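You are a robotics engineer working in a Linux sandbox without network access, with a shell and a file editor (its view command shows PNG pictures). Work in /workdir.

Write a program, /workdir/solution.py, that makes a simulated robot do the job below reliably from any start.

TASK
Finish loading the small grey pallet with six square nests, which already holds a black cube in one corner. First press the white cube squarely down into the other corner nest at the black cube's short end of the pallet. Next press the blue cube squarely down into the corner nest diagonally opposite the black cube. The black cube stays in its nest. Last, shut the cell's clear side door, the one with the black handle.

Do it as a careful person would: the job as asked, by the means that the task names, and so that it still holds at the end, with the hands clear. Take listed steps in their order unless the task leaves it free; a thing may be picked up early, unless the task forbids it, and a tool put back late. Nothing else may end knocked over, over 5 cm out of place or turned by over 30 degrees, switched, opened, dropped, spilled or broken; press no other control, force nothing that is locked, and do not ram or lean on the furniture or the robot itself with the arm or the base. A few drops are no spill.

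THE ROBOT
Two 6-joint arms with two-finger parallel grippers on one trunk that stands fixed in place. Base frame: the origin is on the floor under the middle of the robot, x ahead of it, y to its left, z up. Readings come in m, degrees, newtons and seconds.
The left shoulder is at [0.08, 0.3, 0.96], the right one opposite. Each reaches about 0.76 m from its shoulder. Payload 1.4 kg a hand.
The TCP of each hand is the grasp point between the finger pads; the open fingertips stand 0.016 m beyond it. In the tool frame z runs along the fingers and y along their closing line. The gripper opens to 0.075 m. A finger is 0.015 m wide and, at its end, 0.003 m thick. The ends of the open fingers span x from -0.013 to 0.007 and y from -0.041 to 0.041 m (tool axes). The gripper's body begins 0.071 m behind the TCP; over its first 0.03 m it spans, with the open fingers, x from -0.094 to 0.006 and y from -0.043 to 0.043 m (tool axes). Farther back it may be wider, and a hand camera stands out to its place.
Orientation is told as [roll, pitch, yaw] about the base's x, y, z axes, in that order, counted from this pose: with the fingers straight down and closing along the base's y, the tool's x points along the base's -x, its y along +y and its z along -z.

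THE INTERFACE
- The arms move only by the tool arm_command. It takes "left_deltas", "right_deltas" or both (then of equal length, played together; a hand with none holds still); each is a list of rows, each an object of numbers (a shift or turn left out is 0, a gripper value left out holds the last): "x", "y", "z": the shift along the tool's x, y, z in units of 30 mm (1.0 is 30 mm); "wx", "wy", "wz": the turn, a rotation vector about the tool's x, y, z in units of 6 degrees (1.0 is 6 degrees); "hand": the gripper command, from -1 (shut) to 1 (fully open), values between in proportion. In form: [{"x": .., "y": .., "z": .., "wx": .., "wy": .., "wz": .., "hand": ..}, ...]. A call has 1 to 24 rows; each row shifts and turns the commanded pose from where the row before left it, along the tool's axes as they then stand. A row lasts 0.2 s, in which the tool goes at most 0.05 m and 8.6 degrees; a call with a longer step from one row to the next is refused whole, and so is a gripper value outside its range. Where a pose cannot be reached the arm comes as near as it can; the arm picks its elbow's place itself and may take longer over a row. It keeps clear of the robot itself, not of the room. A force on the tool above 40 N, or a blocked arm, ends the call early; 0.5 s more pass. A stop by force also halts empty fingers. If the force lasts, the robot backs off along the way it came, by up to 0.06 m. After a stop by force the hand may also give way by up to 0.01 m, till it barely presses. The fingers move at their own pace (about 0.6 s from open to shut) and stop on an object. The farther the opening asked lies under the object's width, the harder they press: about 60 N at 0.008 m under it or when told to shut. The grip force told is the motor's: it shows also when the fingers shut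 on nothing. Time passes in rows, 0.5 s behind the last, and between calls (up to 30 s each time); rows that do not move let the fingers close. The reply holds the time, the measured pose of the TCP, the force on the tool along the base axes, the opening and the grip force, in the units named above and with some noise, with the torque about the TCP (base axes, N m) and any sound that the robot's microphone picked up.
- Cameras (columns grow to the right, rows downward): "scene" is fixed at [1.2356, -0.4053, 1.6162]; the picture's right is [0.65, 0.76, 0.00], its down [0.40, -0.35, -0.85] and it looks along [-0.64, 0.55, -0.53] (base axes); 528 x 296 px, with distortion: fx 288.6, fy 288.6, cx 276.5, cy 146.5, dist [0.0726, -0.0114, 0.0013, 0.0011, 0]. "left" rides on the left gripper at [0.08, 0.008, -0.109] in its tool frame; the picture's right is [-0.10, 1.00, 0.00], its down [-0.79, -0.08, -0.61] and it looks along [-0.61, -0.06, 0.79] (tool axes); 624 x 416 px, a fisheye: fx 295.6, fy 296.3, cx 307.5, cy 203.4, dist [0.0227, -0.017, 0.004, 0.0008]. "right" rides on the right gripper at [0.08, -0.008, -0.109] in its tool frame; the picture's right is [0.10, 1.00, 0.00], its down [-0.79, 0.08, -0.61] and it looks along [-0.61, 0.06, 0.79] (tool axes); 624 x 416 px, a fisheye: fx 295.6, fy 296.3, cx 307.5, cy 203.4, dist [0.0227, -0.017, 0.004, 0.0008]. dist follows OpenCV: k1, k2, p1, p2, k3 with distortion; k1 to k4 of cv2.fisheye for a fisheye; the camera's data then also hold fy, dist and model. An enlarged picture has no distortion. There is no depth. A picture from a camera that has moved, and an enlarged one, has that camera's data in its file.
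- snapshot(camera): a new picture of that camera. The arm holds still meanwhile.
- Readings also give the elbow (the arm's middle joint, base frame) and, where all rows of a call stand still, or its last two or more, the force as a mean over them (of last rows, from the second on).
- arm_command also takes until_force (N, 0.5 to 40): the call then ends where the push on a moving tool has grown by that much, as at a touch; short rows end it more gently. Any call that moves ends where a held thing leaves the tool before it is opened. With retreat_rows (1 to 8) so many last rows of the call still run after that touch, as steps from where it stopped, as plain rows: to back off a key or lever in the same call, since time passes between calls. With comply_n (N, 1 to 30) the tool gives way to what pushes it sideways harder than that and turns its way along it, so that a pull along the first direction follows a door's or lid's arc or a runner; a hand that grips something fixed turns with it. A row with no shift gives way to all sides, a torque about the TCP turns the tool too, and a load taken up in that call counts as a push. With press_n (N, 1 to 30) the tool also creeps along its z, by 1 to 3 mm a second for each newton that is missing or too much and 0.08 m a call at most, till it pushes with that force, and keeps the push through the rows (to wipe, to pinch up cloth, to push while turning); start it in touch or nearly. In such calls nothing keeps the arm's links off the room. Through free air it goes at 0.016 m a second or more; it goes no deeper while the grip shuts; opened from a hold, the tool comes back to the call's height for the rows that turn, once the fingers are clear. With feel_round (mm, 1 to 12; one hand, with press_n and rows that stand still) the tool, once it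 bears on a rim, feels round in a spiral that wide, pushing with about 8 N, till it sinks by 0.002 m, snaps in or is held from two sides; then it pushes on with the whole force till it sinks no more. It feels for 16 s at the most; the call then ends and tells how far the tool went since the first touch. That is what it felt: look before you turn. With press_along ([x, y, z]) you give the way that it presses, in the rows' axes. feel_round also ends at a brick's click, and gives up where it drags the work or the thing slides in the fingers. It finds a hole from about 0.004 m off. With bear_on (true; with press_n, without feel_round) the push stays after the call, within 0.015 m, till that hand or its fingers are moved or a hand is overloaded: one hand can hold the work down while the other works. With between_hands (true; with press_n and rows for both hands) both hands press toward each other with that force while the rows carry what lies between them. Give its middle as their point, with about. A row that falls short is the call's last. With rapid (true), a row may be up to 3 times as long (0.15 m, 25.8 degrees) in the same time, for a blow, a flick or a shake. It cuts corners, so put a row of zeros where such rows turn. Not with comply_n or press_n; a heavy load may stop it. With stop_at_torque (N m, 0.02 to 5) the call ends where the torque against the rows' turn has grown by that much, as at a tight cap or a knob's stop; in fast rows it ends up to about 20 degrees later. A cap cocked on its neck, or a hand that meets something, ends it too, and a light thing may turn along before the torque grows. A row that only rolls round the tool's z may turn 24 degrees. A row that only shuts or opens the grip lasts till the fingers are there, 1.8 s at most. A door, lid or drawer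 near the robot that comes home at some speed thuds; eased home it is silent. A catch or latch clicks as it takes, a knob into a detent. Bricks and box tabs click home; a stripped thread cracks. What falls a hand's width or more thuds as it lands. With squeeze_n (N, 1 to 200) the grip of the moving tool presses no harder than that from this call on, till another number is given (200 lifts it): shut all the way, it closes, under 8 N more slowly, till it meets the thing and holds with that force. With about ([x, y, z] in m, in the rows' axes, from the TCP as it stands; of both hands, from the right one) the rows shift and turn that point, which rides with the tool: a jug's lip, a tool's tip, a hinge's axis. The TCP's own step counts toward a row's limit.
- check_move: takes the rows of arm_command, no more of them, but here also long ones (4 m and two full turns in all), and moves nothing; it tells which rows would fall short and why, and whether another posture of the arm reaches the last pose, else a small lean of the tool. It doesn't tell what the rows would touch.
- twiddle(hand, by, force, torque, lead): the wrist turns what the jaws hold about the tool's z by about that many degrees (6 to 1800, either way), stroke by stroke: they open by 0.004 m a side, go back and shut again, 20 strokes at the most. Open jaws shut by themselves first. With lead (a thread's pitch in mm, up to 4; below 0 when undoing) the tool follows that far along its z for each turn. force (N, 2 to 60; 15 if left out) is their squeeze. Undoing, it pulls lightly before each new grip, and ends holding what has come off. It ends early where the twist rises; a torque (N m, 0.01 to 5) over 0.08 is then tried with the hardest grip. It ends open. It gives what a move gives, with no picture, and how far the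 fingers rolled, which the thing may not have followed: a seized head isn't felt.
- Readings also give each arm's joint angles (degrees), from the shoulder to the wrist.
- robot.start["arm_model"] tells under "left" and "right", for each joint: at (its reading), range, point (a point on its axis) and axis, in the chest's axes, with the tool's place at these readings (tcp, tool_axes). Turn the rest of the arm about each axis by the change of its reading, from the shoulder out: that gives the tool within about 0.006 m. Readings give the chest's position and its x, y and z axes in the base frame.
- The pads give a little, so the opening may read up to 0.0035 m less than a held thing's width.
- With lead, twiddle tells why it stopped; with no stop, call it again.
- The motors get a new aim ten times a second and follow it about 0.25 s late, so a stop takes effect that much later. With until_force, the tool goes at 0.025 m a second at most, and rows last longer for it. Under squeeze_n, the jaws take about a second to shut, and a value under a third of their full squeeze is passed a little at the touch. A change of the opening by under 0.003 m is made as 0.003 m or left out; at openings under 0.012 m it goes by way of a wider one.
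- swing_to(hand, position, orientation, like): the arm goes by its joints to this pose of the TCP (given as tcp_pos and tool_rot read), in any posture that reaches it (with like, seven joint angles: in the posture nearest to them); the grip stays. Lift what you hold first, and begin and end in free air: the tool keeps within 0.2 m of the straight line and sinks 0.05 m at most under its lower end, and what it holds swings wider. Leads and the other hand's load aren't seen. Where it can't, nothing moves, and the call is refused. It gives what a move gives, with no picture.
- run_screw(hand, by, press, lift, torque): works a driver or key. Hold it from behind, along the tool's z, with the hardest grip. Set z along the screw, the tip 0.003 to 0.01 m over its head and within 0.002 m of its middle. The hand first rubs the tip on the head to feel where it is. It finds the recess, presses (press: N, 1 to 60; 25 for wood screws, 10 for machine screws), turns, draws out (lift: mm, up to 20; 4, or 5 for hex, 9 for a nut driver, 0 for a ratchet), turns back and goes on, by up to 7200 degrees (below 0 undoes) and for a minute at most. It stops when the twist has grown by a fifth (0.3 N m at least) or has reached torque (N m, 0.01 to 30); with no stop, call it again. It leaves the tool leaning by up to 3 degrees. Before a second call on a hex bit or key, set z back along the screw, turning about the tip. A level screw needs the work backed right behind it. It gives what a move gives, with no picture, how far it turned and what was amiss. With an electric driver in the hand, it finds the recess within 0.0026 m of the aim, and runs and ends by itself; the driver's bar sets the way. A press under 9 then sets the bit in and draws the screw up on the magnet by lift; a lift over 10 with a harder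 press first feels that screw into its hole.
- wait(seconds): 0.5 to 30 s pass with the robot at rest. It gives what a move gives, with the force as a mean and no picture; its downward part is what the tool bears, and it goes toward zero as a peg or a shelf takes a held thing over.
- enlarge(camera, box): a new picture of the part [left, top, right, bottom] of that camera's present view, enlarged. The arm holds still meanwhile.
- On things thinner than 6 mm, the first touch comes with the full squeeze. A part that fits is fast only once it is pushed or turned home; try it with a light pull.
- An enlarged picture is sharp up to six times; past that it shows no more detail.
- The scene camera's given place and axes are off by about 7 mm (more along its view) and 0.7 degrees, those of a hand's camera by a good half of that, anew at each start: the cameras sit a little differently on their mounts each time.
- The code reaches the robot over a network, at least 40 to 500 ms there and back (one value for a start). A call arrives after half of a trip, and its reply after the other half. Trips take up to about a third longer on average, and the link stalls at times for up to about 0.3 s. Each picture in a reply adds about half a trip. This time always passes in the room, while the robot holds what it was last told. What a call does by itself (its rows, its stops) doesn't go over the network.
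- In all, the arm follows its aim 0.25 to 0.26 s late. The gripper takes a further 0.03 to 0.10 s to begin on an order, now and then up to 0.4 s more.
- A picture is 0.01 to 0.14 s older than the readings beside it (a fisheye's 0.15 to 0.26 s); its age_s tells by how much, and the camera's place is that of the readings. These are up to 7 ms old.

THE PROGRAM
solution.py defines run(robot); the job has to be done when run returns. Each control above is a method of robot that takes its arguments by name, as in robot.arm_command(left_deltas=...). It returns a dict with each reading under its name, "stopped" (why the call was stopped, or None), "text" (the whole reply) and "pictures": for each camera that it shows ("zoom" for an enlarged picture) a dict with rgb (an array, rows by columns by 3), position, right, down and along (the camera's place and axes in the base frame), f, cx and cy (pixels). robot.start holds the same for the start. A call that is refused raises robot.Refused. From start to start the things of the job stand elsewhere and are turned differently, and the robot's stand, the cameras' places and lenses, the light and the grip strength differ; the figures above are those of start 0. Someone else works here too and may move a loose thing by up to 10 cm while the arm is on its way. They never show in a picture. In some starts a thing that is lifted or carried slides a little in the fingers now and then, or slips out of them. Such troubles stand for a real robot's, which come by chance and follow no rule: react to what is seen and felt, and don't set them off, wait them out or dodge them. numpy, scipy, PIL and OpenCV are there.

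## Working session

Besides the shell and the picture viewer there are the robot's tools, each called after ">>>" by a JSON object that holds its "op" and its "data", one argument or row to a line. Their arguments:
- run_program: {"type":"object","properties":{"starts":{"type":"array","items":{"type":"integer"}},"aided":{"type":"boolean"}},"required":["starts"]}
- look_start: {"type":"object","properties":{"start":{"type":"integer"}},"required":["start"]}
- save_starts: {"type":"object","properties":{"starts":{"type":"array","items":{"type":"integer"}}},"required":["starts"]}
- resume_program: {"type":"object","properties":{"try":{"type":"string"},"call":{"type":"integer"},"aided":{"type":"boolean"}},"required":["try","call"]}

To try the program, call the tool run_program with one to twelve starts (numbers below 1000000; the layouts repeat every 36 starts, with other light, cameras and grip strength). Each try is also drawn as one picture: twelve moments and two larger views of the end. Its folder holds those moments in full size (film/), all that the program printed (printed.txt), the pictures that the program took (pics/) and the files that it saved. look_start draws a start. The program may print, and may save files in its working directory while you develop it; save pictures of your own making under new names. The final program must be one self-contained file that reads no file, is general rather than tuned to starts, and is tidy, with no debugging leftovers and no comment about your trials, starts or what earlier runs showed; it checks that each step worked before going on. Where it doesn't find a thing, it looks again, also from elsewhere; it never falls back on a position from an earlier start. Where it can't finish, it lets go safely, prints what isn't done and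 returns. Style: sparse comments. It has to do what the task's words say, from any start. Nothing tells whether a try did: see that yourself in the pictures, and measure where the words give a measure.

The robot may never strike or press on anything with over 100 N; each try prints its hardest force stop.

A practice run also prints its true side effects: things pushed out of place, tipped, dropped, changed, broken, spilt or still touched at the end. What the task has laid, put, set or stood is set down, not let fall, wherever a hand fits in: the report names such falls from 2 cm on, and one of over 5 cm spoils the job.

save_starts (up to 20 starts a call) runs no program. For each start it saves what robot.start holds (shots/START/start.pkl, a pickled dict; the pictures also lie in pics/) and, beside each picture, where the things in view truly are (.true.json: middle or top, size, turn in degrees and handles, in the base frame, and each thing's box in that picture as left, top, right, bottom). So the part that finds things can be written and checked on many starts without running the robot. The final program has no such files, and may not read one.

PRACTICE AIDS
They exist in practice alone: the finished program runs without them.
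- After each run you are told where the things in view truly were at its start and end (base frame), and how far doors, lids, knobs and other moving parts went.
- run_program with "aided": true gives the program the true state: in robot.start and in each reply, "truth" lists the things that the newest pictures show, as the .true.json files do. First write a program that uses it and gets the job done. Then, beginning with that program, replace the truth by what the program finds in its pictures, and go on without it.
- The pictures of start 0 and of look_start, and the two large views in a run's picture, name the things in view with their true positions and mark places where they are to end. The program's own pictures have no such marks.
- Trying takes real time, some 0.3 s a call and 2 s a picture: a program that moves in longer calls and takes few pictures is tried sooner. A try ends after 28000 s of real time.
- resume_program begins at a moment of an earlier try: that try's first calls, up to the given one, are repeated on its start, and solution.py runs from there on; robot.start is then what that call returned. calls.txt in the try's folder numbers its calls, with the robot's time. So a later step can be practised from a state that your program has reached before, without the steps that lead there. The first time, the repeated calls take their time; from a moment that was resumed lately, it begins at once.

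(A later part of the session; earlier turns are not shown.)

View /workdir/dev/m0.png

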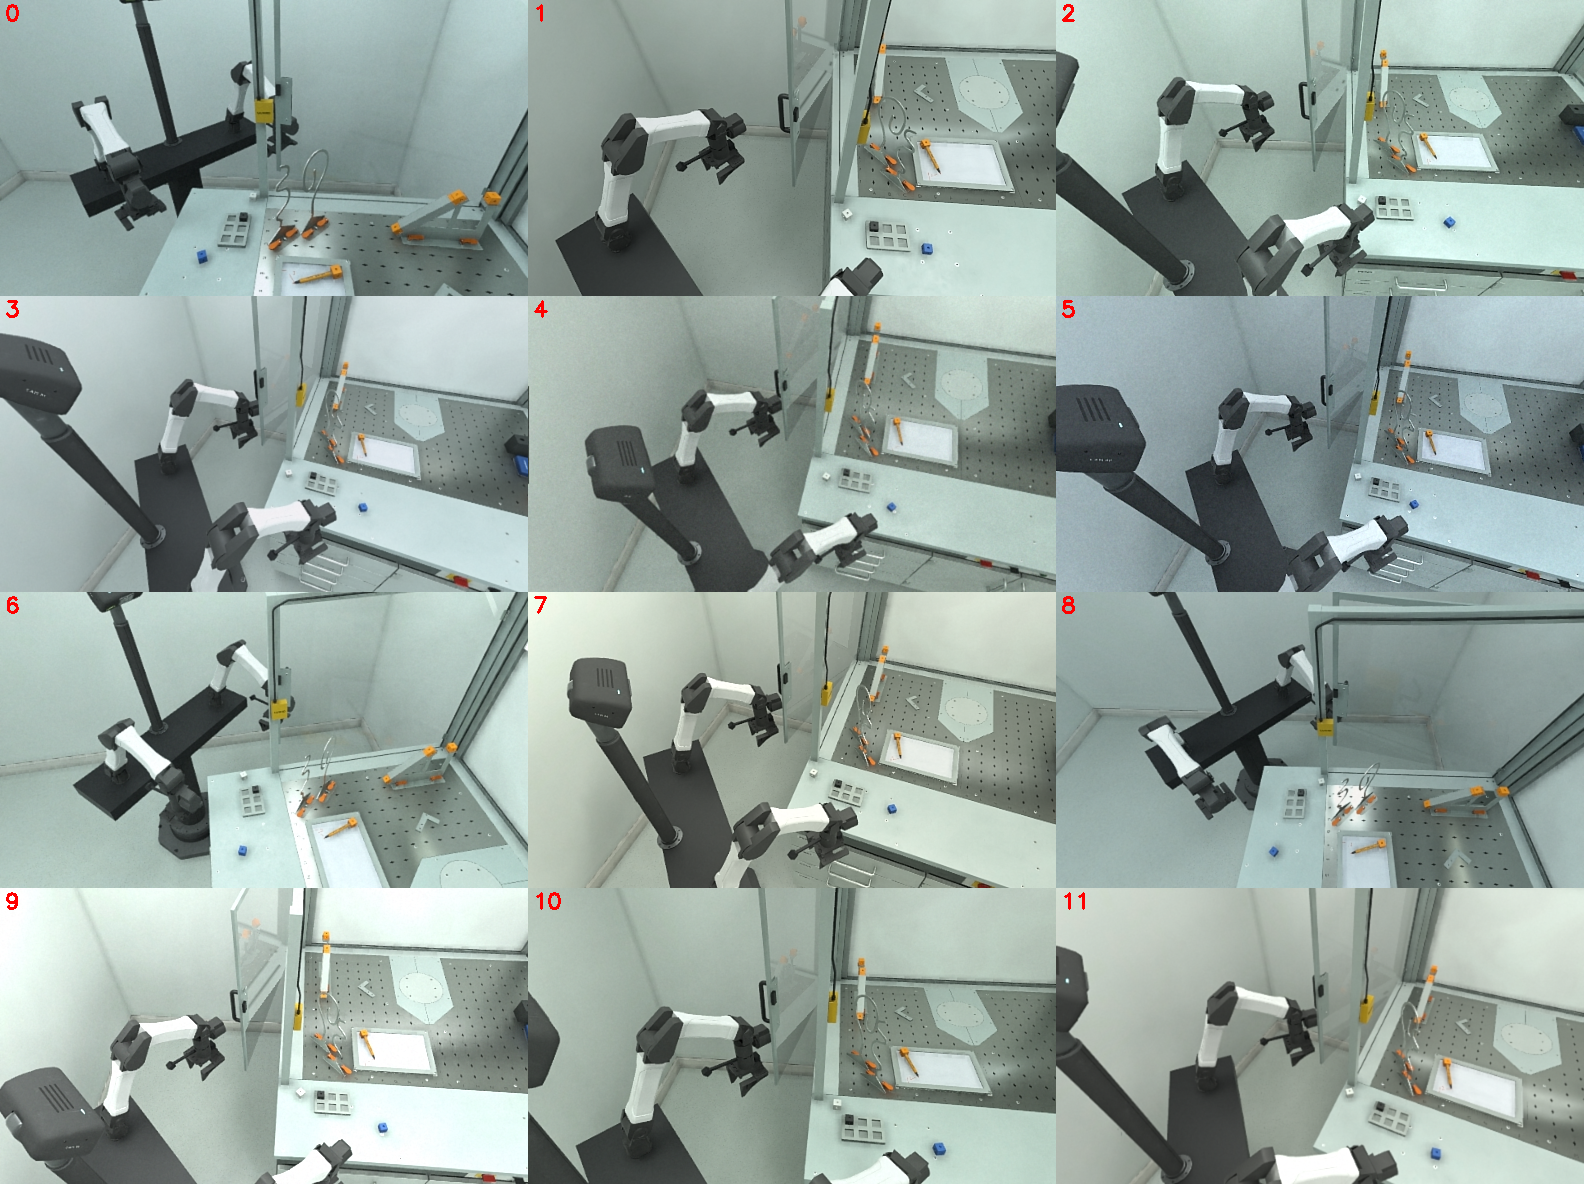

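```bash
cd /workdir; cat > dev/summ2.py <<'E'
import json,pickle,numpy as np
for s in range(36):
    th={}
    for c in ('scene','right','left'):
        for t in json.load(open(f'shots/{s}/pics/000_{c}.true.json'))['things']:
            key=(t['name'],tuple(t.get('centre',t.get('top'))))
            if key not in th: th[key]=t
    d=pickle.load(open(f'shots/{s}/start.pkl','rb'))
    T=list(th.values())
    door=[t for t in T if 'door' in t['name']]
    pal=[t for t in T if t['name']=='cube pallet'][0]
    cubes=[t for t in T if t['name']=='cube']
    others=set(t['name'] for t in T)-{'cube','cube pallet','clear guard door','pallet front left nest','pallet front right nest','pen','pen drawer','sticky notes'}
    print(s,'pal',pal['centre'],pal['yaw'],'cubes',[(c['centre'][:2],int(c['yaw'])) for c in cubes if c['centre'][2]<pal['centre'][2]+.008],'door',[(x['pivot'][:2],x['handles'][0],x['now']) for x in door],d['left_tcp_pos'][0],d['right_tcp_pos'][0],d['chest position'][2],others or '')
E
python3 dev/summ2.py
```

```text
0 pal [0.659, -0.091, 0.886] -45.0 cubes [([0.581, 0.041], -48), ([0.684, -0.222], -18)] door [([1.122, 0.62], [0.518, 0.279, 1.2], 12.0)] 0.3944 0.3965 0.9602 
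1 pal [0.682, -0.243, 0.886] -45.0 cubes [([0.635, -0.115], -8), ([0.736, -0.347], 132)] door [([1.193, 0.479], [0.589, 0.138, 1.2], 12.0)] 0.399 0.3941 0.9599 
2 pal [0.61, -0.313, 0.886] -45.0 cubes [([0.543, -0.218], 13), ([0.704, -0.477], -10)] door [([1.122, 0.408], [0.518, 0.067, 1.2], 12.0)] 0.3971 0.3069 0.9599 
3 pal [0.643, -0.107, 0.886] -45.0 cubes [([0.538, 0.001], -102), ([0.723, -0.276], 73)] door [([1.122, 0.62], [0.518, 0.279, 1.2], 12.0)] 0.3986 0.3949 0.9599 
4 pal [0.648, -0.101, 0.886] -45.0 cubes [([0.553, -0.027], -67), ([0.697, -0.271], -174)] door [([1.122, 0.62], [0.518, 0.279, 1.2], 12.0)] 0.3969 0.3978 0.9599 
5 pal [0.639, -0.129, 0.886] -45.0 cubes [([0.57, -0.023], 69), ([0.695, -0.245], -5)] door [([1.158, 0.585], [0.554, 0.244, 1.2], 12.0)] 0.398 0.3978 0.96 
6 pal [0.605, -0.095, 0.886] -45.0 cubes [([0.503, -0.019], 62), ([0.707, -0.281], -68)] door [([1.122, 0.62], [0.518, 0.279, 1.2], 12.0)] 0.397 0.3977 0.9599 
7 pal [0.624, -0.126, 0.886] -45.0 cubes [([0.544, 0.011], 122), ([0.74, -0.264], 170)] door [([1.122, 0.62], [0.518, 0.279, 1.2], 12.0)] 0.3943 0.3968 0.9599 
8 pal [0.653, -0.073, 0.886] -45.0 cubes [([0.658, 0.073], 152), ([0.75, -0.249], 103)] door [([1.158, 0.655], [0.554, 0.315, 1.2], 12.0)] 0.3976 0.3989 0.96 
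9 pal [0.691, -0.129, 0.886] -45.0 cubes [([0.628, -0.028], -2), ([0.75, -0.313], -33)] door [([1.158, 0.585], [0.554, 0.244, 1.2], 12.0)] 0.3974 0.397 0.96 
10 pal [0.606, -0.097, 0.886] -45.0 cubes [([0.607, 0.017], 44), ([0.724, -0.283], -123)] door [([1.122, 0.62], [0.518, 0.279, 1.2], 12.0)] 0.3971 0.3981 0.96 
11 pal [0.649, -0.1, 0.886] -45.0 cubes [([0.556, 0.04], -96), ([0.719, -0.261], -35)] door [([1.122, 0.62], [0.518, 0.279, 1.2], 12.0)] 0.3972 0.3954 0.9598 
12 pal [0.652, -0.098, 0.886] -45.0 cubes [([0.561, 0.011], 144), ([0.732, -0.265], 25)] door [([1.122, 0.62], [0.518, 0.279, 1.2], 12.0)] 0.3975 0.3997 0.9599 
13 pal [0.606, -0.097, 0.886] -45.0 cubes [([0.53, -0.021], -47), ([0.713, -0.267], -82)] door [([1.122, 0.62], [0.518, 0.279, 1.2], 12.0)] 0.3978 0.3963 0.9599 
14 pal [0.636, -0.057, 0.886] -45.0 cubes [([0.578, 0.027], -160), ([0.729, -0.21], 138)] door [([1.158, 0.655], [0.554, 0.315, 1.2], 12.0)] 0.3979 0.3973 0.9601 
15 pal [0.602, -0.093, 0.886] -45.0 cubes [([0.522, -0.025], -87), ([0.67, -0.23], -115)] door [([1.122, 0.62], [0.518, 0.279, 1.2], 12.0)] 0.3979 0.397 0.96 
16 pal [0.602, 0.049, 0.886] -45.0 cubes [([0.573, 0.192], 172), ([0.689, -0.089], -81)] door [([1.122, 0.762], [0.518, 0.421, 1.2], 12.0)] 0.3972 0.3968 0.96 {'wavy rear clamp lever', 'wavy front clamp lever', 'spiral contour stand', 'wavy contour stand', 'spiral rear clamp lever', 'spiral front clamp lever'}
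17 pal [0.655, -0.306, 0.886] -45.0 cubes [([0.538, -0.204], 117), ([0.697, -0.445], -50)] door [([1.122, 0.408], [0.518, 0.067, 1.2], 12.0)] 0.3977 0.3062 0.96 
18 pal [0.651, -0.099, 0.886] -45.0 cubes [([0.523, -0.018], 130), ([0.696, -0.245], -96)] door [([1.122, 0.62], [0.518, 0.279, 1.2], 12.0)] 0.3964 0.3975 0.9599 
19 pal [0.687, -0.107, 0.886] -45.0 cubes [([0.631, 0.042], -153), ([0.735, -0.198], -124)] door [([1.193, 0.62], [0.589, 0.279, 1.2], 12.0)] 0.3973 0.3976 0.9602 
20 pal [0.605, -0.096, 0.886] -45.0 cubes [([0.566, 0.006], 34), ([0.703, -0.253], 105)] door [([1.122, 0.62], [0.518, 0.279, 1.2], 12.0)] 0.3967 0.3987 0.9603 
21 pal [0.61, -0.101, 0.886] -45.0 cubes [([0.52, 0.002], -85), ([0.687, -0.209], -66)] door [([1.122, 0.62], [0.518, 0.279, 1.2], 12.0)] 0.3994 0.3975 0.96 
22 pal [0.66, -0.018, 0.886] -45.0 cubes [([0.542, 0.098], -128), ([0.74, -0.197], -18)] door [([1.122, 0.691], [0.518, 0.35, 1.2], 12.0)] 0.3047 0.3978 0.96 
23 pal [0.605, -0.025, 0.886] -45.0 cubes [([0.535, 0.065], -38), ([0.716, -0.192], -144)] door [([1.122, 0.691], [0.518, 0.35, 1.2], 12.0)] 0.3078 0.397 0.96 
24 pal [0.646, -0.033, 0.886] -45.0 cubes [([0.549, 0.087], -78), ([0.705, -0.146], 78)] door [([1.122, 0.691], [0.518, 0.35, 1.2], 12.0)] 0.3063 0.396 0.96 
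25 pal [0.721, -0.1, 0.886] -45.0 cubes [([0.602, -0.013], 42), ([0.765, -0.27], 95)] door [([1.193, 0.62], [0.589, 0.279, 1.2], 12.0)] 0.3955 0.3993 0.96 
26 pal [0.729, -0.233, 0.886] -45.0 cubes [([0.66, -0.109], 62), ([0.755, -0.349], -178)] door [([1.193, 0.479], [0.589, 0.138, 1.2], 12.0)] 0.3996 0.3974 0.9601 
27 pal [0.696, -0.124, 0.886] -45.0 cubes [([0.595, -0.019], 3), ([0.73, -0.29], 27)] door [([1.158, 0.585], [0.554, 0.244, 1.2], 12.0)] 0.393 0.3975 0.9603 
28 pal [0.602, -0.093, 0.886] -45.0 cubes [([0.612, 0.051], 98), ([0.66, -0.192], 150)] door [([1.122, 0.62], [0.518, 0.279, 1.2], 12.0)] 0.3985 0.3939 0.9602 
29 pal [0.639, -0.129, 0.886] -45.0 cubes [([0.588, -0.014], -30), ([0.733, -0.27], 54)] door [([1.158, 0.585], [0.554, 0.244, 1.2], 12.0)] 0.3974 0.3964 0.9599 
30 pal [0.657, -0.305, 0.886] -45.0 cubes [([0.566, -0.175], 10), ([0.677, -0.416], 67)] door [([1.122, 0.408], [0.518, 0.067, 1.2], 12.0)] 0.3989 0.305 0.9601 
31 pal [0.651, -0.028, 0.886] -45.0 cubes [([0.582, 0.064], 137), ([0.716, -0.185], -50)] door [([1.122, 0.691], [0.518, 0.35, 1.2], 12.0)] 0.3058 0.3976 0.9601 
32 pal [0.629, -0.12, 0.886] -45.0 cubes [([0.506, -0.036], -79), ([0.699, -0.274], 38)] door [([1.122, 0.62], [0.518, 0.279, 1.2], 12.0)] 0.393 0.3991 0.9602 
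33 pal [0.657, -0.093, 0.886] -45.0 cubes [([0.544, 0.028], -81), ([0.735, -0.25], -22)] door [([1.122, 0.62], [0.518, 0.279, 1.2], 12.0)] 0.3941 0.398 0.96 
34 pal [0.602, -0.022, 0.886] -45.0 cubes [([0.607, 0.102], -59), ([0.732, -0.185], -167)] door [([1.122, 0.691], [0.518, 0.35, 1.2], 12.0)] 0.3064 0.3974 0.96 
35 pal [0.607, -0.098, 0.886] -45.0 cubes [([0.571, 0.035], 3), ([0.672, -0.223], -72)] door [([1.122, 0.62], [0.518, 0.279, 1.2], 12.0)] 0.3992 0.3982 0.96 
```

View /workdir/dev/m1.png

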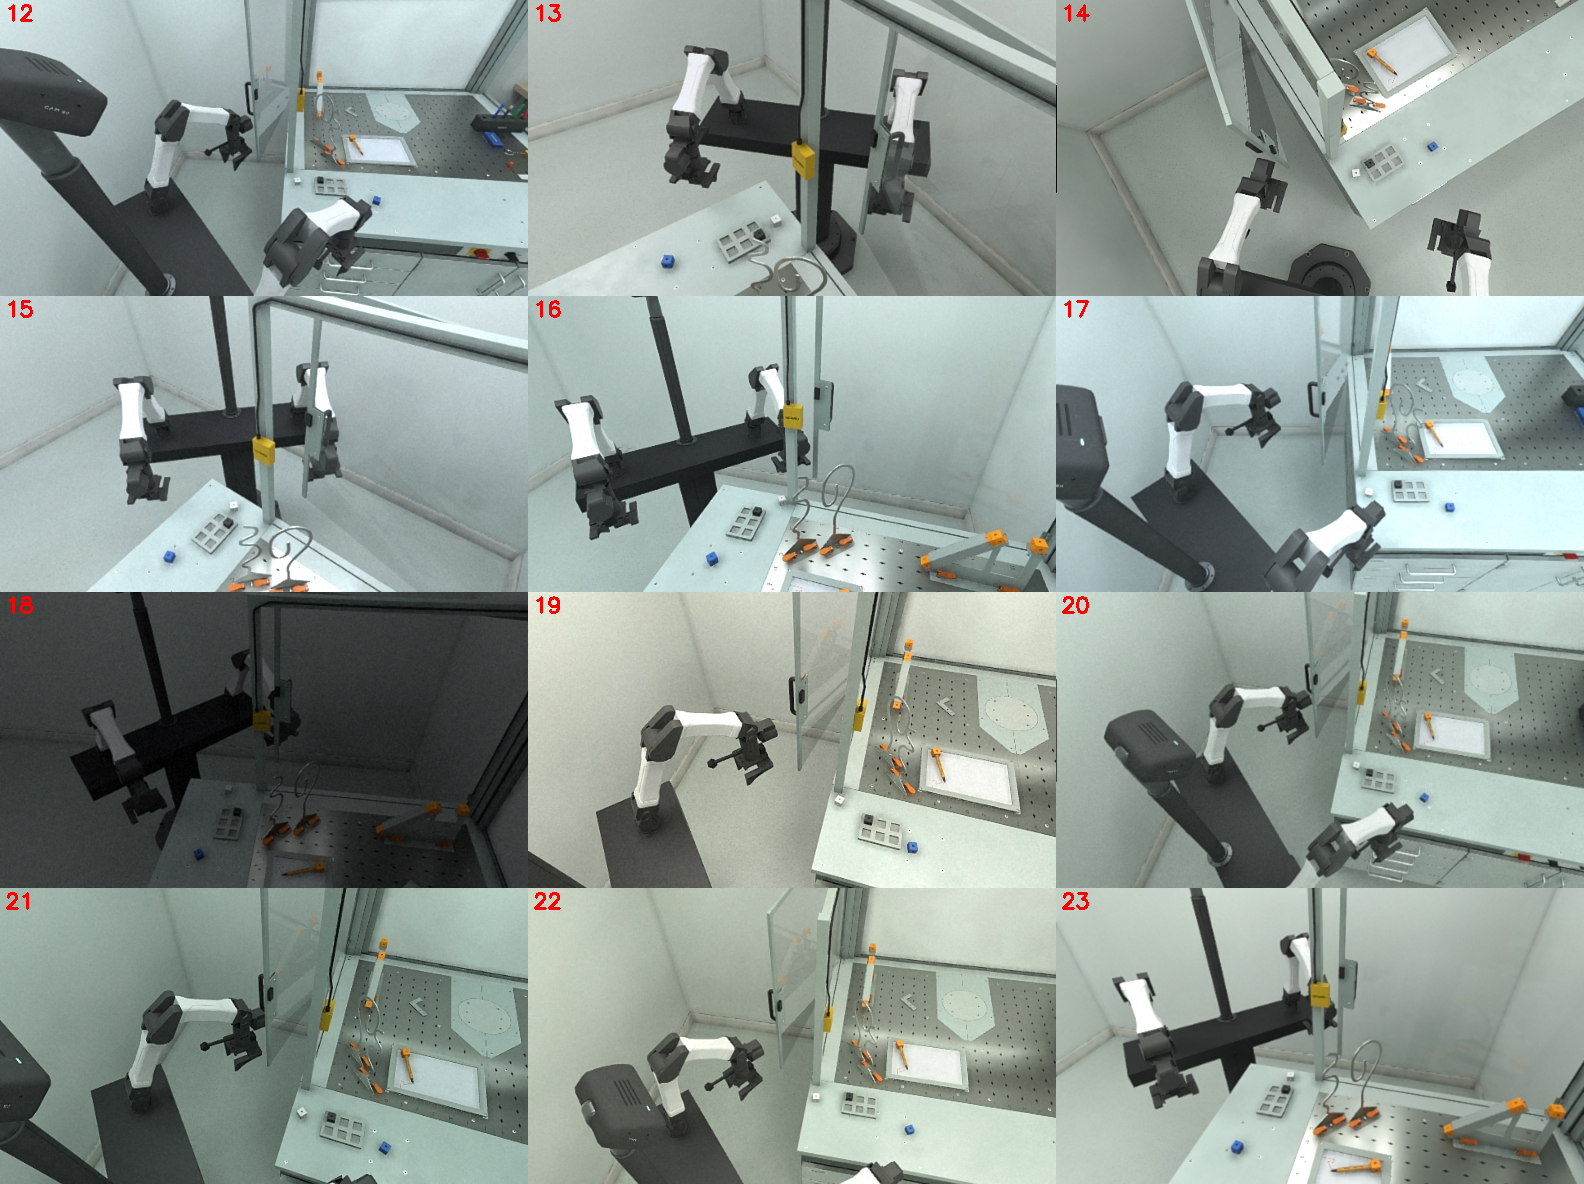

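View /workdir/dev/m2.png

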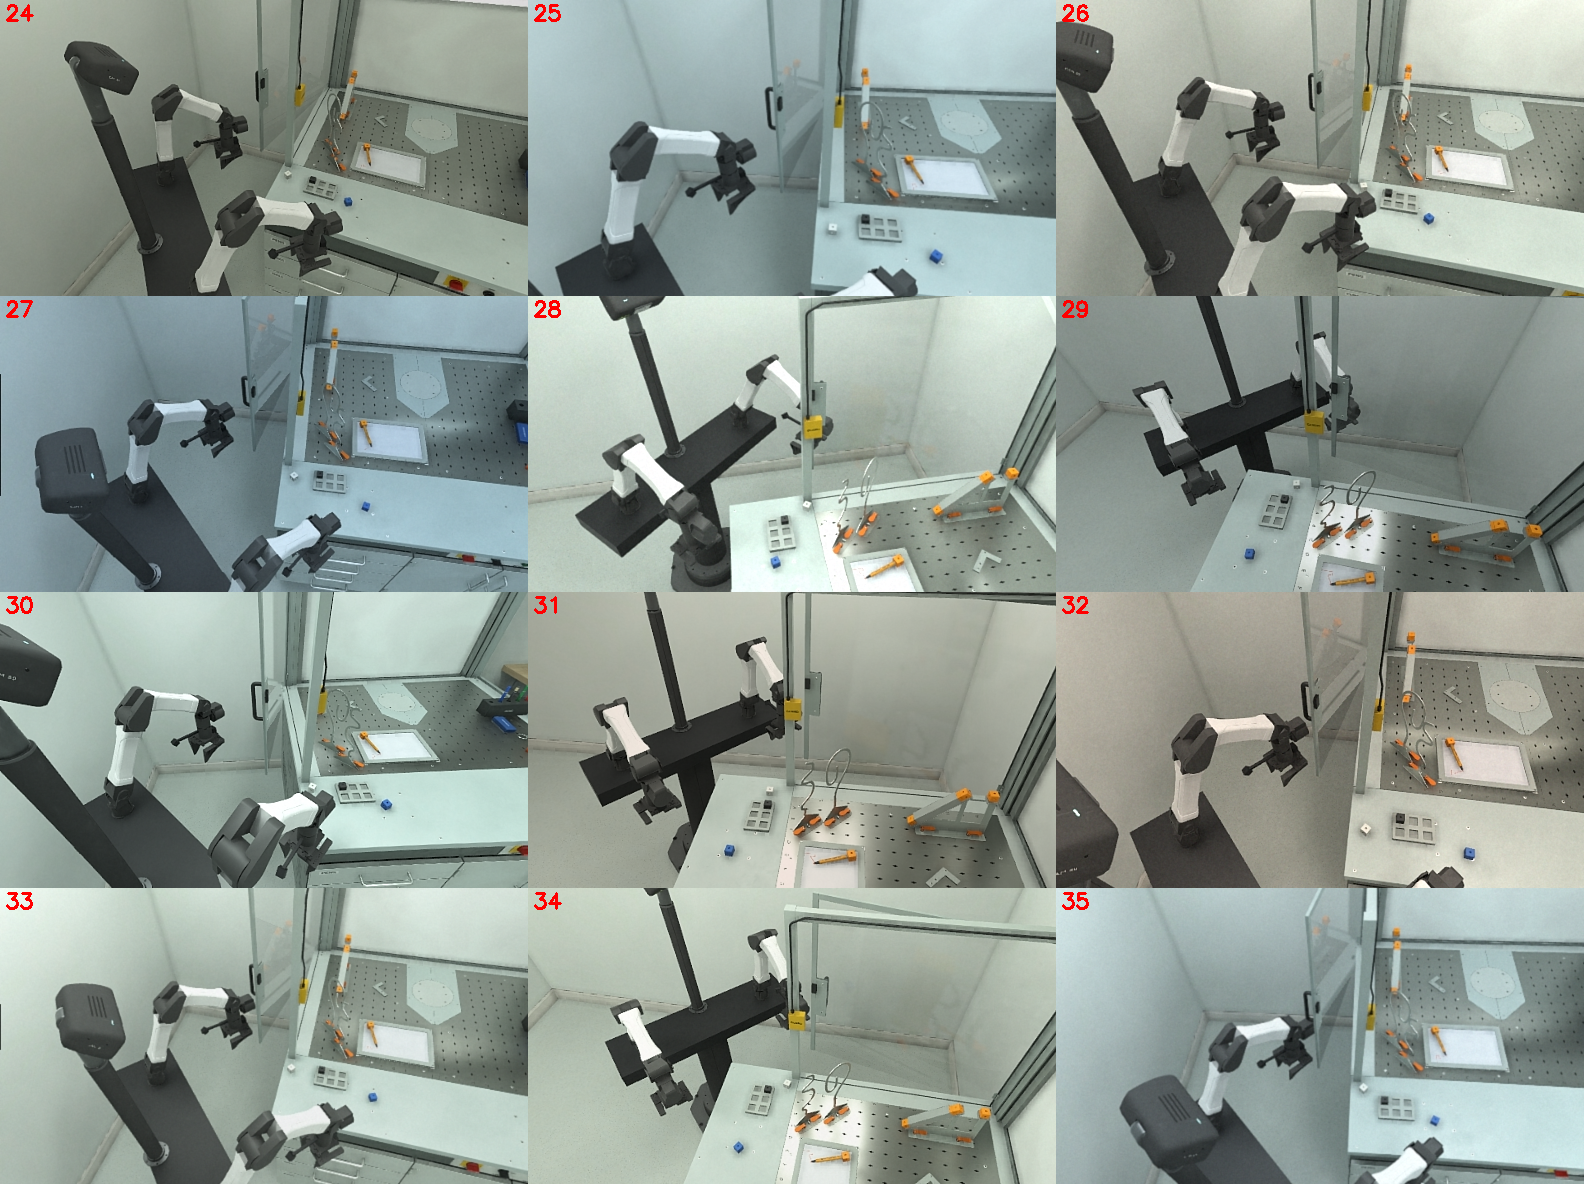

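```bash
cd /workdir; cat > solution.py <<'E'
import numpy as np, pickle, cv2
from scipy.spatial.transform import Rotation as Rot
R0=np.diag([-1.,1.,-1.])
def pose(r,h):
    return np.array(r[h+'_tcp_pos']), Rot.from_euler('xyz',r[h+'_tool_rot'],degrees=True).as_matrix()@R0
def show(r,h,tag):
    print(tag,r['time_s'],r[h+'_tcp_pos'],r[h+'_tool_rot'],r[h+'_wrist_force'],r[h+'_joint angles'],r['stopped'],list(r.get('pictures',{}).keys()))
def run(robot):
    print([a for a in dir(robot) if not a.startswith('_')])
    s=robot.start
    for box in ([180,180,300,280],[240,60,310,200],[80,130,200,240],[215,205,260,255]):
        r=robot.enlarge(camera='scene',box=box)
        z=r['pictures']['zoom']; print({k:(v if k!='rgb' else v.shape) for k,v in z.items()}); print(r['text'][:300])
    h='right'
    r=robot.arm_command(right_deltas=[{'z':-1.0}]*4); show(r,h,'up'); print(r['text']); print(r.keys())
    for i in range(3):
        r=robot.arm_command(right_deltas=[{'z':0}]*2); show(r,h,'still')
    for i in range(6):
        r=robot.arm_command(right_deltas=[{'y':0.001/0.03}]); show(r,h,'y+1')
    for i in range(6):
        r=robot.arm_command(right_deltas=[{'y':-0.001/0.03}]); show(r,h,'y-1')
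    for i in range(6):
        r=robot.arm_command(right_deltas=[{'z':0.001/0.03}]); show(r,h,'z+1')
    r=robot.check_move(right_deltas=[{'x':-10}]); print(r)
    r=robot.snapshot(camera='right'); print(r['text'])
    r=robot.enlarge(camera='right',box=[150,100,450,330])
    z=r['pictures']['zoom']; print({k:(v if k!='rgb' else v.shape) for k,v in z.items()})
E
```

```text
(no output)
```

>>> {"op": "run_program", "data": {
  "starts": [0],
  "aided": true
}}

```text
start 0: the program ran to its end; ended at 24 s after 29 calls; force stops 0; side effects: none; picture: runs/004_start0/film.png
truly, at the start (base frame, m): cube middle [0.581, 0.041, 0.892], turned -48.0 degrees; pallet front left nest top [0.614, -0.076, 0.885], turned -45.0 degrees; cube middle [0.684, -0.222, 0.892], turned -18.0 degrees; pallet front right nest top [0.674, -0.135, 0.885], turned -45.0 degrees; clear guard door middle [0.797, 0.41, 1.258], turned to 12.0 degrees (shut 0.0, open 95.0); cube pallet middle [0.659, -0.091, 0.886], turned -45.0 degrees; cube middle [0.644, -0.046, 0.897], turned -45.0 degrees; pen drawer middle [0.698, -0.177, 0.64], slid to 0.0 (shut 0.0, open 0.4); sticky notes middle [0.735, -0.24, 0.614], turned -40.0 degrees
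truly, at the end (base frame, m): cube middle [0.581, 0.041, 0.892], turned -48.0 degrees; pallet front left nest top [0.614, -0.076, 0.885], turned -45.0 degrees; cube middle [0.684, -0.222, 0.892], turned -18.0 degrees; pallet front right nest top [0.674, -0.135, 0.885], turned -45.0 degrees; clear guard door middle [0.797, 0.41, 1.258], turned to 12.0 degrees (shut 0.0, open 95.0); cube pallet middle [0.659, -0.091, 0.886], turned -45.0 degrees; cube middle [0.644, -0.046, 0.897], turned -45.0 degrees
truly, parts that move: clear guard door turns from 0 (shut) to 95 (open) degrees: 12 at the start, 12 to 12 on the way, 12 at the end; pen drawer slides from 0 (shut) to 400 (open) mm: 0 at the start, 0 to 0 on the way, 0 at the end
] [0.5, 25.6, 0.0, 68.1, 86.7, 90.4, 0.4] None []
y-1 17.1 [0.3968, -0.2983, 1.0024] [-0.5, 0.4, 0.1] [-1.1, 0.8, -1.0] [0.5, 25.6, 0.0, 68.1, 86.7, 90.5, 0.4] None []
z+1 18.0 [0.3968, -0.2992, 1.0022] [-0.5, 0.3, 0.1] [2.3, -0.5, 1.6] [0.3, 25.6, 0.0, 68.1, 86.6, 90.5, 0.3] None []
z+1 18.9 [0.3969, -0.2992, 1.0022] [-0.5, 0.3, 0.1] [1.7, 0.2, 1.9] [0.3, 25.6, 0.0, 68.1, 86.6, 90.5, 0.3] None []
z+1 19.8 [0.3973, -0.299, 1.0016] [-0.5, 0.3, 0.1] [3.8, 0.5, 2.7] [0.3, 25.6, 0.0, 68.3, 86.5, 90.5, 0.3] None []
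z+1 20.7 [0.3965, -0.2989, 0.9995] [-0.5, 0.5, 0.1] [5.2, 0.1, 2.8] [0.4, 25.5, 0.0, 68.8, 86.2, 90.5, 0.3] None []
z+1 21.7 [0.3967, -0.2993, 0.9975] [-0.5, 0.5, 0.1] [3.7, 1.2, 2.1] [0.3, 25.5, 0.0, 69.3, 85.7, 90.5, 0.2] None []
z+1 22.6 [0.3971, -0.2992, 0.9971] [-0.5, 0.5, 0.1] [3.6, 0.9, 1.3] [0.3, 25.5, 0.0, 69.4, 85.5, 90.5, 0.2] None []
{'stopped': None, 'text': 'right hand would fall short: row 1 (row 1: joint 4 at its end (1 is at the shoulder); short by 0.278 m and 0.0 degrees; no clear posture reaches the last pose from here)', 'right hand would fall short': 'row 1 (row 1: joint 4 at its end (1 is at the shoulder); short by 0.278 m and 0.0 degrees; no clear posture reaches the last pose from here)', 'truth': [{'name': 'cube', 'centre': [0.581, 0.041, 0.892], 'size': [0.025, 0.025, 0.025], 'yaw': -48.0, 'tilt': 0, 'foot_top_z': [0.88, 0.905]}, {'name': 'pallet front left nest', 'top': [0.614, -0.076, 0.885], 'size': [0.027, 0.027], 'yaw': -45.0}, {'name': 'cube', 'centre': [0.684, -0.222, 0.892], 'size': [0.025, 0.025, 0.025], 'yaw': -18.0, 'tilt': 0, 'foot_top_z': [0.88, 0.905]}, {'name': 'pallet front right nest', 'top': [0.674, -0.135, 0.885], 'size': [0.027, 0.027], 'yaw': -45.0}, {'name': 'clear guard door', 'centre': [0.797, 0.41, 1.258], 'handles': [[0.518, 0.279, 1.2]], 'moves': 'turns', 'axis': [0.0, 0.0, -1.0], 'pivot': [1.122, 0.62, 0.88], 'now': 12.0, 'shut_open': [0.0, 95.0]}, {'name': 'cube pallet', 'centre': [0.659, -0.091, 0.886], 'size': [0.13, 0.088, 0.012], 'yaw': -45.0, 'tilt': 0, 'foot_top_z': [0.88, 0.892]}, {'name': 'cube', 'centre': [0.644, -0.046, 0.897], 'size': [0.025, 0.025, 0.025], 'yaw': -45.0, 'tilt': 0, 'foot_top_z': [0.885, 0.91]}], 'pictures': {}}
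taken
{'position': array([ 0.3177, -0.3065,  1.1064]), 'right': array([-0.0991,  0.995 , -0.0068]), 'down': array([0.7923, 0.083 , 0.6044]), 'along': array([ 0.6019,  0.0546, -0.7967]), 'f': 526.4, 'cx': 330.5, 'cy': 284.9, 'age_s': 0.173, 'rgb': (624, 624, 3)}
```

```bash
cd /workdir; cut -c1-420 runs/004_start0/printed.txt | head -70; ls runs/004_start0 runs/004_start0/pics; cat runs/004_start0/calls.txt | head
```

```text
['Refused', 'start']
{'position': array([ 1.2356, -0.4053,  1.6162]), 'right': array([0.6528, 0.7575, 0.    ]), 'down': array([ 0.4026, -0.3469, -0.8471]), 'along': array([-0.6417,  0.553 , -0.5314]), 'f': 872.0, 'cx': 373.1, 'cy': -100.5, 'age_s': 0.081, 'rgb': (296, 528, 3)}
3.02 times; it has an f, cx and cy of its own
{'position': array([ 1.2356, -0.4053,  1.6162]), 'right': array([0.6528, 0.7575, 0.    ]), 'down': array([ 0.4026, -0.3469, -0.8471]), 'along': array([-0.6417,  0.553 , -0.5314]), 'f': 613.2, 'cx': 267.0, 'cy': 182.7, 'age_s': 0.066, 'rgb': (296, 528, 3)}
2.12 times; it has an f, cx and cy of its own
{'position': array([ 1.2356, -0.4053,  1.6162]), 'right': array([0.6528, 0.7575, 0.    ]), 'down': array([ 0.4026, -0.3469, -0.8471]), 'along': array([-0.6417,  0.553 , -0.5314]), 'f': 786.0, 'cx': 627.3, 'cy': 44.7, 'age_s': 0.052, 'rgb': (296, 528, 3)}
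2.72 times; it has an f, cx and cy of its own
{'position': array([ 1.2356, -0.4053,  1.6162]), 'right': array([0.6528, 0.7575, 0.    ]), 'down': array([ 0.4026, -0.3469, -0.8471]), 'along': array([-0.6417,  0.553 , -0.5314]), 'f': 1738.2, 'cx': 497.5, 'cy': -350.2, 'age_s': 0.084, 'rgb': (296, 528, 3)}
6.02 times; it has an f, cx and cy of its own
up 2.7 [0.3963, -0.3007, 1.001] [-0.5, 0.6, 0.2] [-4.7, 0.0, -2.9] [0.1, 25.6, 0.0, 68.3, 86.6, 90.5, -0.1] None []
time_s: 2.7
left_tcp_pos: [0.3944, 0.2992, 0.8893]
left_tool_rot: [0.3, 0.7, -0.6]
left_wrist_force: [-0.4, -0.7, 0.3]
left_wrist_torque: [-0.02, 0.0, 0.03]
left_gripper_width: 0.0749
left_finger_force: 0.1
left_joint angles: [0.4, 26.5, 0.0, 92.6, 61.5, 90.3, -0.2]
left_elbow: [0.1981, 0.2989, 1.1961]
right_tcp_pos: [0.3963, -0.3007, 1.001]
right_tool_rot: [-0.5, 0.6, 0.2]
right_wrist_force: [-4.7, 0.0, -2.9]
right_wrist_torque: [0.01, -0.07, 0.02]
right_gripper_width: 0.0749
right_finger_force: 0.1
right_joint angles: [0.1, 25.6, 0.0, 68.3, 86.6, 90.5, -0.1]
right_elbow: [0.1941, -0.3, 1.1979]
right joints allow a turn about the tool's z of: [120.0, -120.0]
chest position: [0.0, -0.0, 0.9602]
chest axes: [[1.0, 0.0, 0.0], [0.0, 1.0, 0.0], [0.0, 0.0, 1.0]]
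dict_keys(['stopped', 'text', 'time_s', 'left_tcp_pos', 'left_tool_rot', 'left_wrist_force', 'left_wrist_torque', 'left_gripper_width', 'left_finger_force', 'left_joint angles', 'left_elbow', 'right_tcp_pos', 'right_tool_rot', 'right_wrist_force', 'right_wrist_torque', 'right_gripper_width', 'right_finger_force', 'right_joint angles', 'right_elbow', "right joints allow a turn about the tool's z of", 'chest position',
still 3.8 [0.3964, -0.3003, 1.0011] [-0.5, 0.5, 0.3] [-1.6, -0.5, -1.9] [0.2, 25.6, 0.0, 68.3, 86.6, 90.5, -0.1] None []
still 4.9 [0.3965, -0.3003, 1.0012] [-0.5, 0.5, 0.3] [-1.8, -0.2, -2.2] [0.2, 25.6, 0.0, 68.3, 86.6, 90.5, -0.1] None []
still 6.0 [0.3965, -0.3003, 1.0012] [-0.5, 0.5, 0.3] [-2.3, -0.1, -2.4] [0.2, 25.6, 0.0, 68.3, 86.6, 90.5, -0.1] None []
y+1 7.0 [0.3965, -0.3003, 1.0012] [-0.5, 0.5, 0.3] [-3.0, -0.2, -1.8] [0.2, 25.6, 0.0, 68.3, 86.6, 90.5, -0.1] None []
y+1 7.9 [0.3965, -0.2993, 1.0017] [-0.4, 0.5, 0.3] [-2.8, 0.0, -2.2] [0.3, 25.6, 0.0, 68.2, 86.7, 90.4, 0.1] None []
y+1 8.8 [0.3966, -0.2983, 1.002] [-0.4, 0.4, 0.3] [-1.5, -0.2, -1.9] [0.5, 25.6, 0.0, 68.2, 86.7, 90.4, 0.2] None []
y+1 9.7 [0.3968, -0.2976, 1.0019] [-0.4, 0.4, 0.3] [-1.9, -0.5, -1.6] [0.6, 25.6, 0.0, 68.2, 86.7, 90.4, 0.4] None []
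y+1 10.6 [0.3966, -0.2963, 1.0019] [-0.4, 0.4, 0.3] [-2.0, -1.3, -1.1] [0.8, 25.6, 0.0, 68.2, 86.7, 90.4, 0.5] None []
y+1 11.6 [0.3966, -0.2955, 1.002] [-0.4, 0.4, 0.3] [-1.4, -0.5, -1.1] [0.9, 25.6, 0.0, 68.1, 86.7, 90.4, 0.6] None []
y-1 12.5 [0.3967, -0.2958, 1.002] [-0.4, 0.4, 0.2] [-2.9, -0.5, -1.7] [0.8, 25.6, 0.0, 68.1, 86.7, 90.4, 0.6] None []
y-1 13.4 [0.3967, -0.2966, 1.0021] [-0.4, 0.4, 0.1] [-1.6, 0.1, -1.6] [0.7, 25.6, 0.0, 68.1, 86.7, 90.4, 0.6] None []
y-1 14.3 [0.3967, -0.297, 1.0022] [-0.4, 0.4, 0.1] [-0.7, 0.1, -0.8] [0.6, 25.6, 0.0, 68.1, 86.7, 90.4, 0.5] None []
y-1 15.2 [0.3967, -0.297, 1.0022] [-0.5, 0.4, 0.1] [-1.7, 0.2, -1.6] [0.6, 25.6, 0.0, 68.1, 86.7, 90.4, 0.5] None []
y-1 16.1 [0.3968, -0.2982, 1.0023] [-0.5, 0.4, 0.1] [-3.5, 0.5, -3.1] [0.5, 25.6, 0.0, 68.1, 86.7, 90.4, 0.4] None []
y-1 17.1 [0.3968, -0.2983, 1.0024] [-0.5, 0.4, 0.1] [-1.1, 0.8, -1.0] [0.5, 25.6, 0.0, 68.1, 86.7, 90.5, 0.4] None []
z+1 18.0 [0.3968, -0.2992, 1.0022] [-0.5, 0.3, 0.1] [2.3, -0.5, 1.6] [0.3, 25.6, 0.0, 68.1, 86.6, 90.5, 0.3] None []
z+1 18.9 [0.3969, -0.2992, 1.0022] [-0.5, 0.3, 0.1] [1.7, 0.2, 1.9] [0.3, 25.6, 0.0, 68.1, 86.6, 90.5, 0.3] None []
z+1 19.8 [0.3973, -0.299, 1.0016] [-0.5, 0.3, 0.1] [3.8, 0.5, 2.7] [0.3, 25.6, 0.0, 68.3, 86.5, 90.5, 0.3] None []
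z+1 20.7 [0.3965, -0.2989, 0.9995] [-0.5, 0.5, 0.1] [5.2, 0.1, 2.8] [0.4, 25.5, 0.0, 68.8, 86.2, 90.5, 0.3] None []
z+1 21.7 [0.3967, -0.2993, 0.9975] [-0.5, 0.5, 0.1] [3.7, 1.2, 2.1] [0.3, 25.5, 0.0, 69.3, 85.7, 90.5, 0.2] None []
z+1 22.6 [0.3971, -0.2992, 0.9971] [-0.5, 0.5, 0.1] [3.6, 0.9, 1.3] [0.3, 25.5, 0.0, 69.4, 85.5, 90.5, 0.2] None []
{'stopped': None, 'text': 'right hand would fall short: row 1 (row 1: joint 4 at its end (1 is at the shoulder); short by 0.278 m and 0.0 degrees; no clear posture reaches the last pose from here)', 'right hand would fall short': 'row 1 (row 1: joint 4 at its end (1 is at the shoulder); short by 0.278 m and 0.0 degrees; no clear posture reaches the last pose from here)', 'truth': [{'name': 'cube', 'centre': [0.581, 0
taken
{'position': array([ 0.3177, -0.3065,  1.1064]), 'right': array([-0.0991,  0.995 , -0.0068]), 'down': array([0.7923, 0.083 , 0.6044]), 'along': array([ 0.6019,  0.0546, -0.7967]), 'f': 526.4, 'cx': 330.5, 'cy': 284.9, 'age_s': 0.173, 'rgb': (624, 624, 3)}
runs/004_start0:
calls.txt
film
film.png
pics
printed.txt
solution.py

runs/004_start0/pics:
000_left.json
000_left.png
000_right.json
000_right.png
000_scene.json
000_scene.png
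001_zoom.json
001_zoom.png
002_zoom.json
002_zoom.png
003_zoom.json
003_zoom.png
004_zoom.json
004_zoom.png
032_right.json
032_right.png
033_zoom.json
033_zoom.png
1 0.1 s enlarge
2 0.5 s enlarge
3 0.8 s enlarge
4 1.1 s enlarge
5 2.7 s arm_command
6 3.8 s arm_command
7 4.9 s arm_command
8 6.0 s arm_command
9 7.0 s arm_command
10 7.9 s arm_command
```

View /workdir/runs/004_start0/film.png

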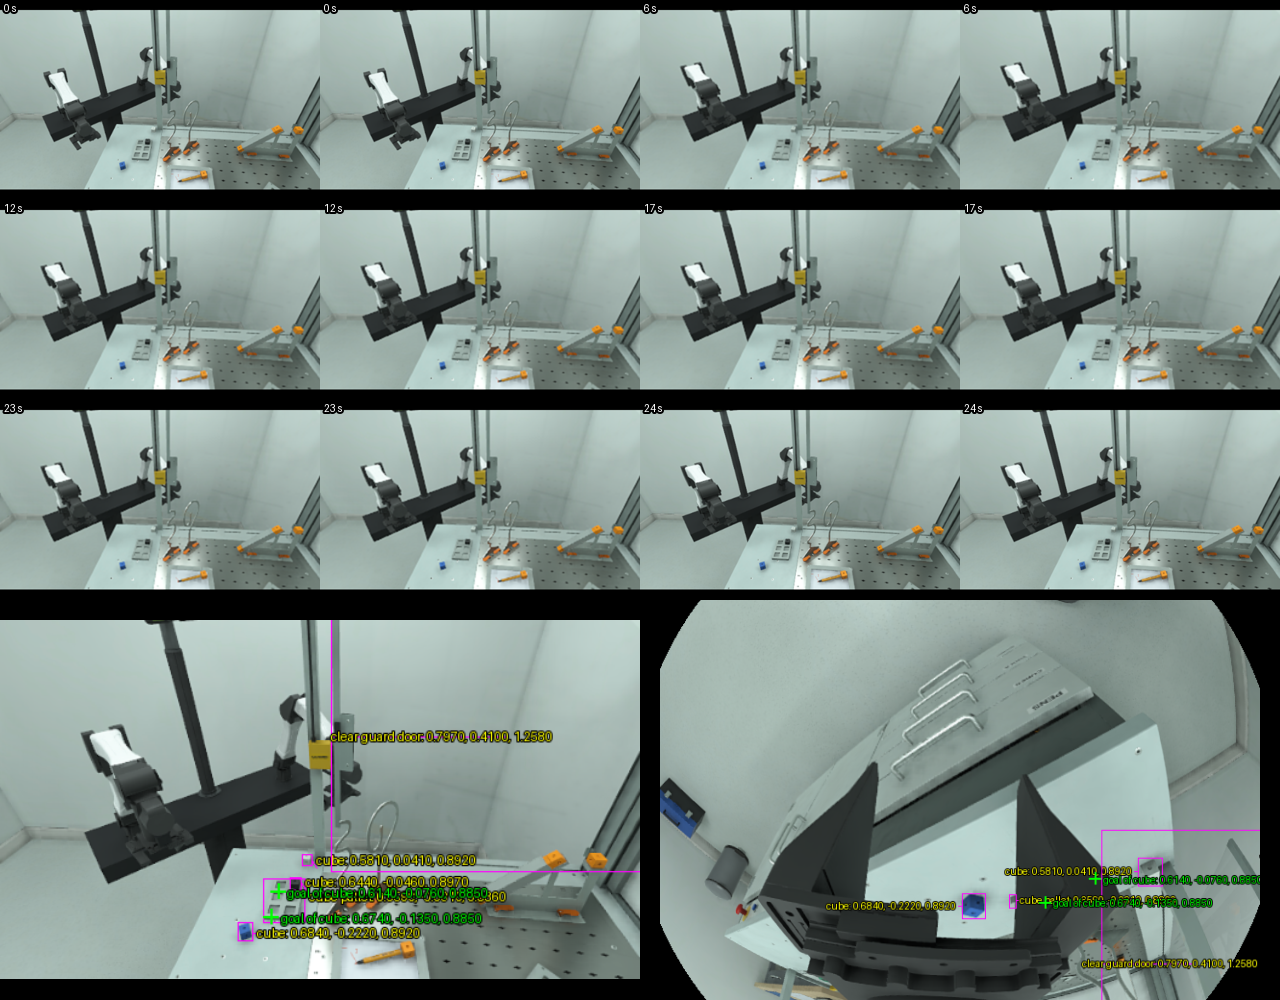

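```bash
cd /workdir; python3 -c "
import cv2,numpy as np
p='runs/004_start0/pics/'
a=[cv2.imread(p+f'00{i}_zoom.png') for i in (1,2,3,4)]
cv2.imwrite('dev/v.png',cv2.resize(np.vstack([np.hstack(a[:2]),np.hstack(a[2:])]),None,fx=1.4,fy=1.4,interpolation=cv2.INTER_CUBIC))"
```

```text
(no output)
```

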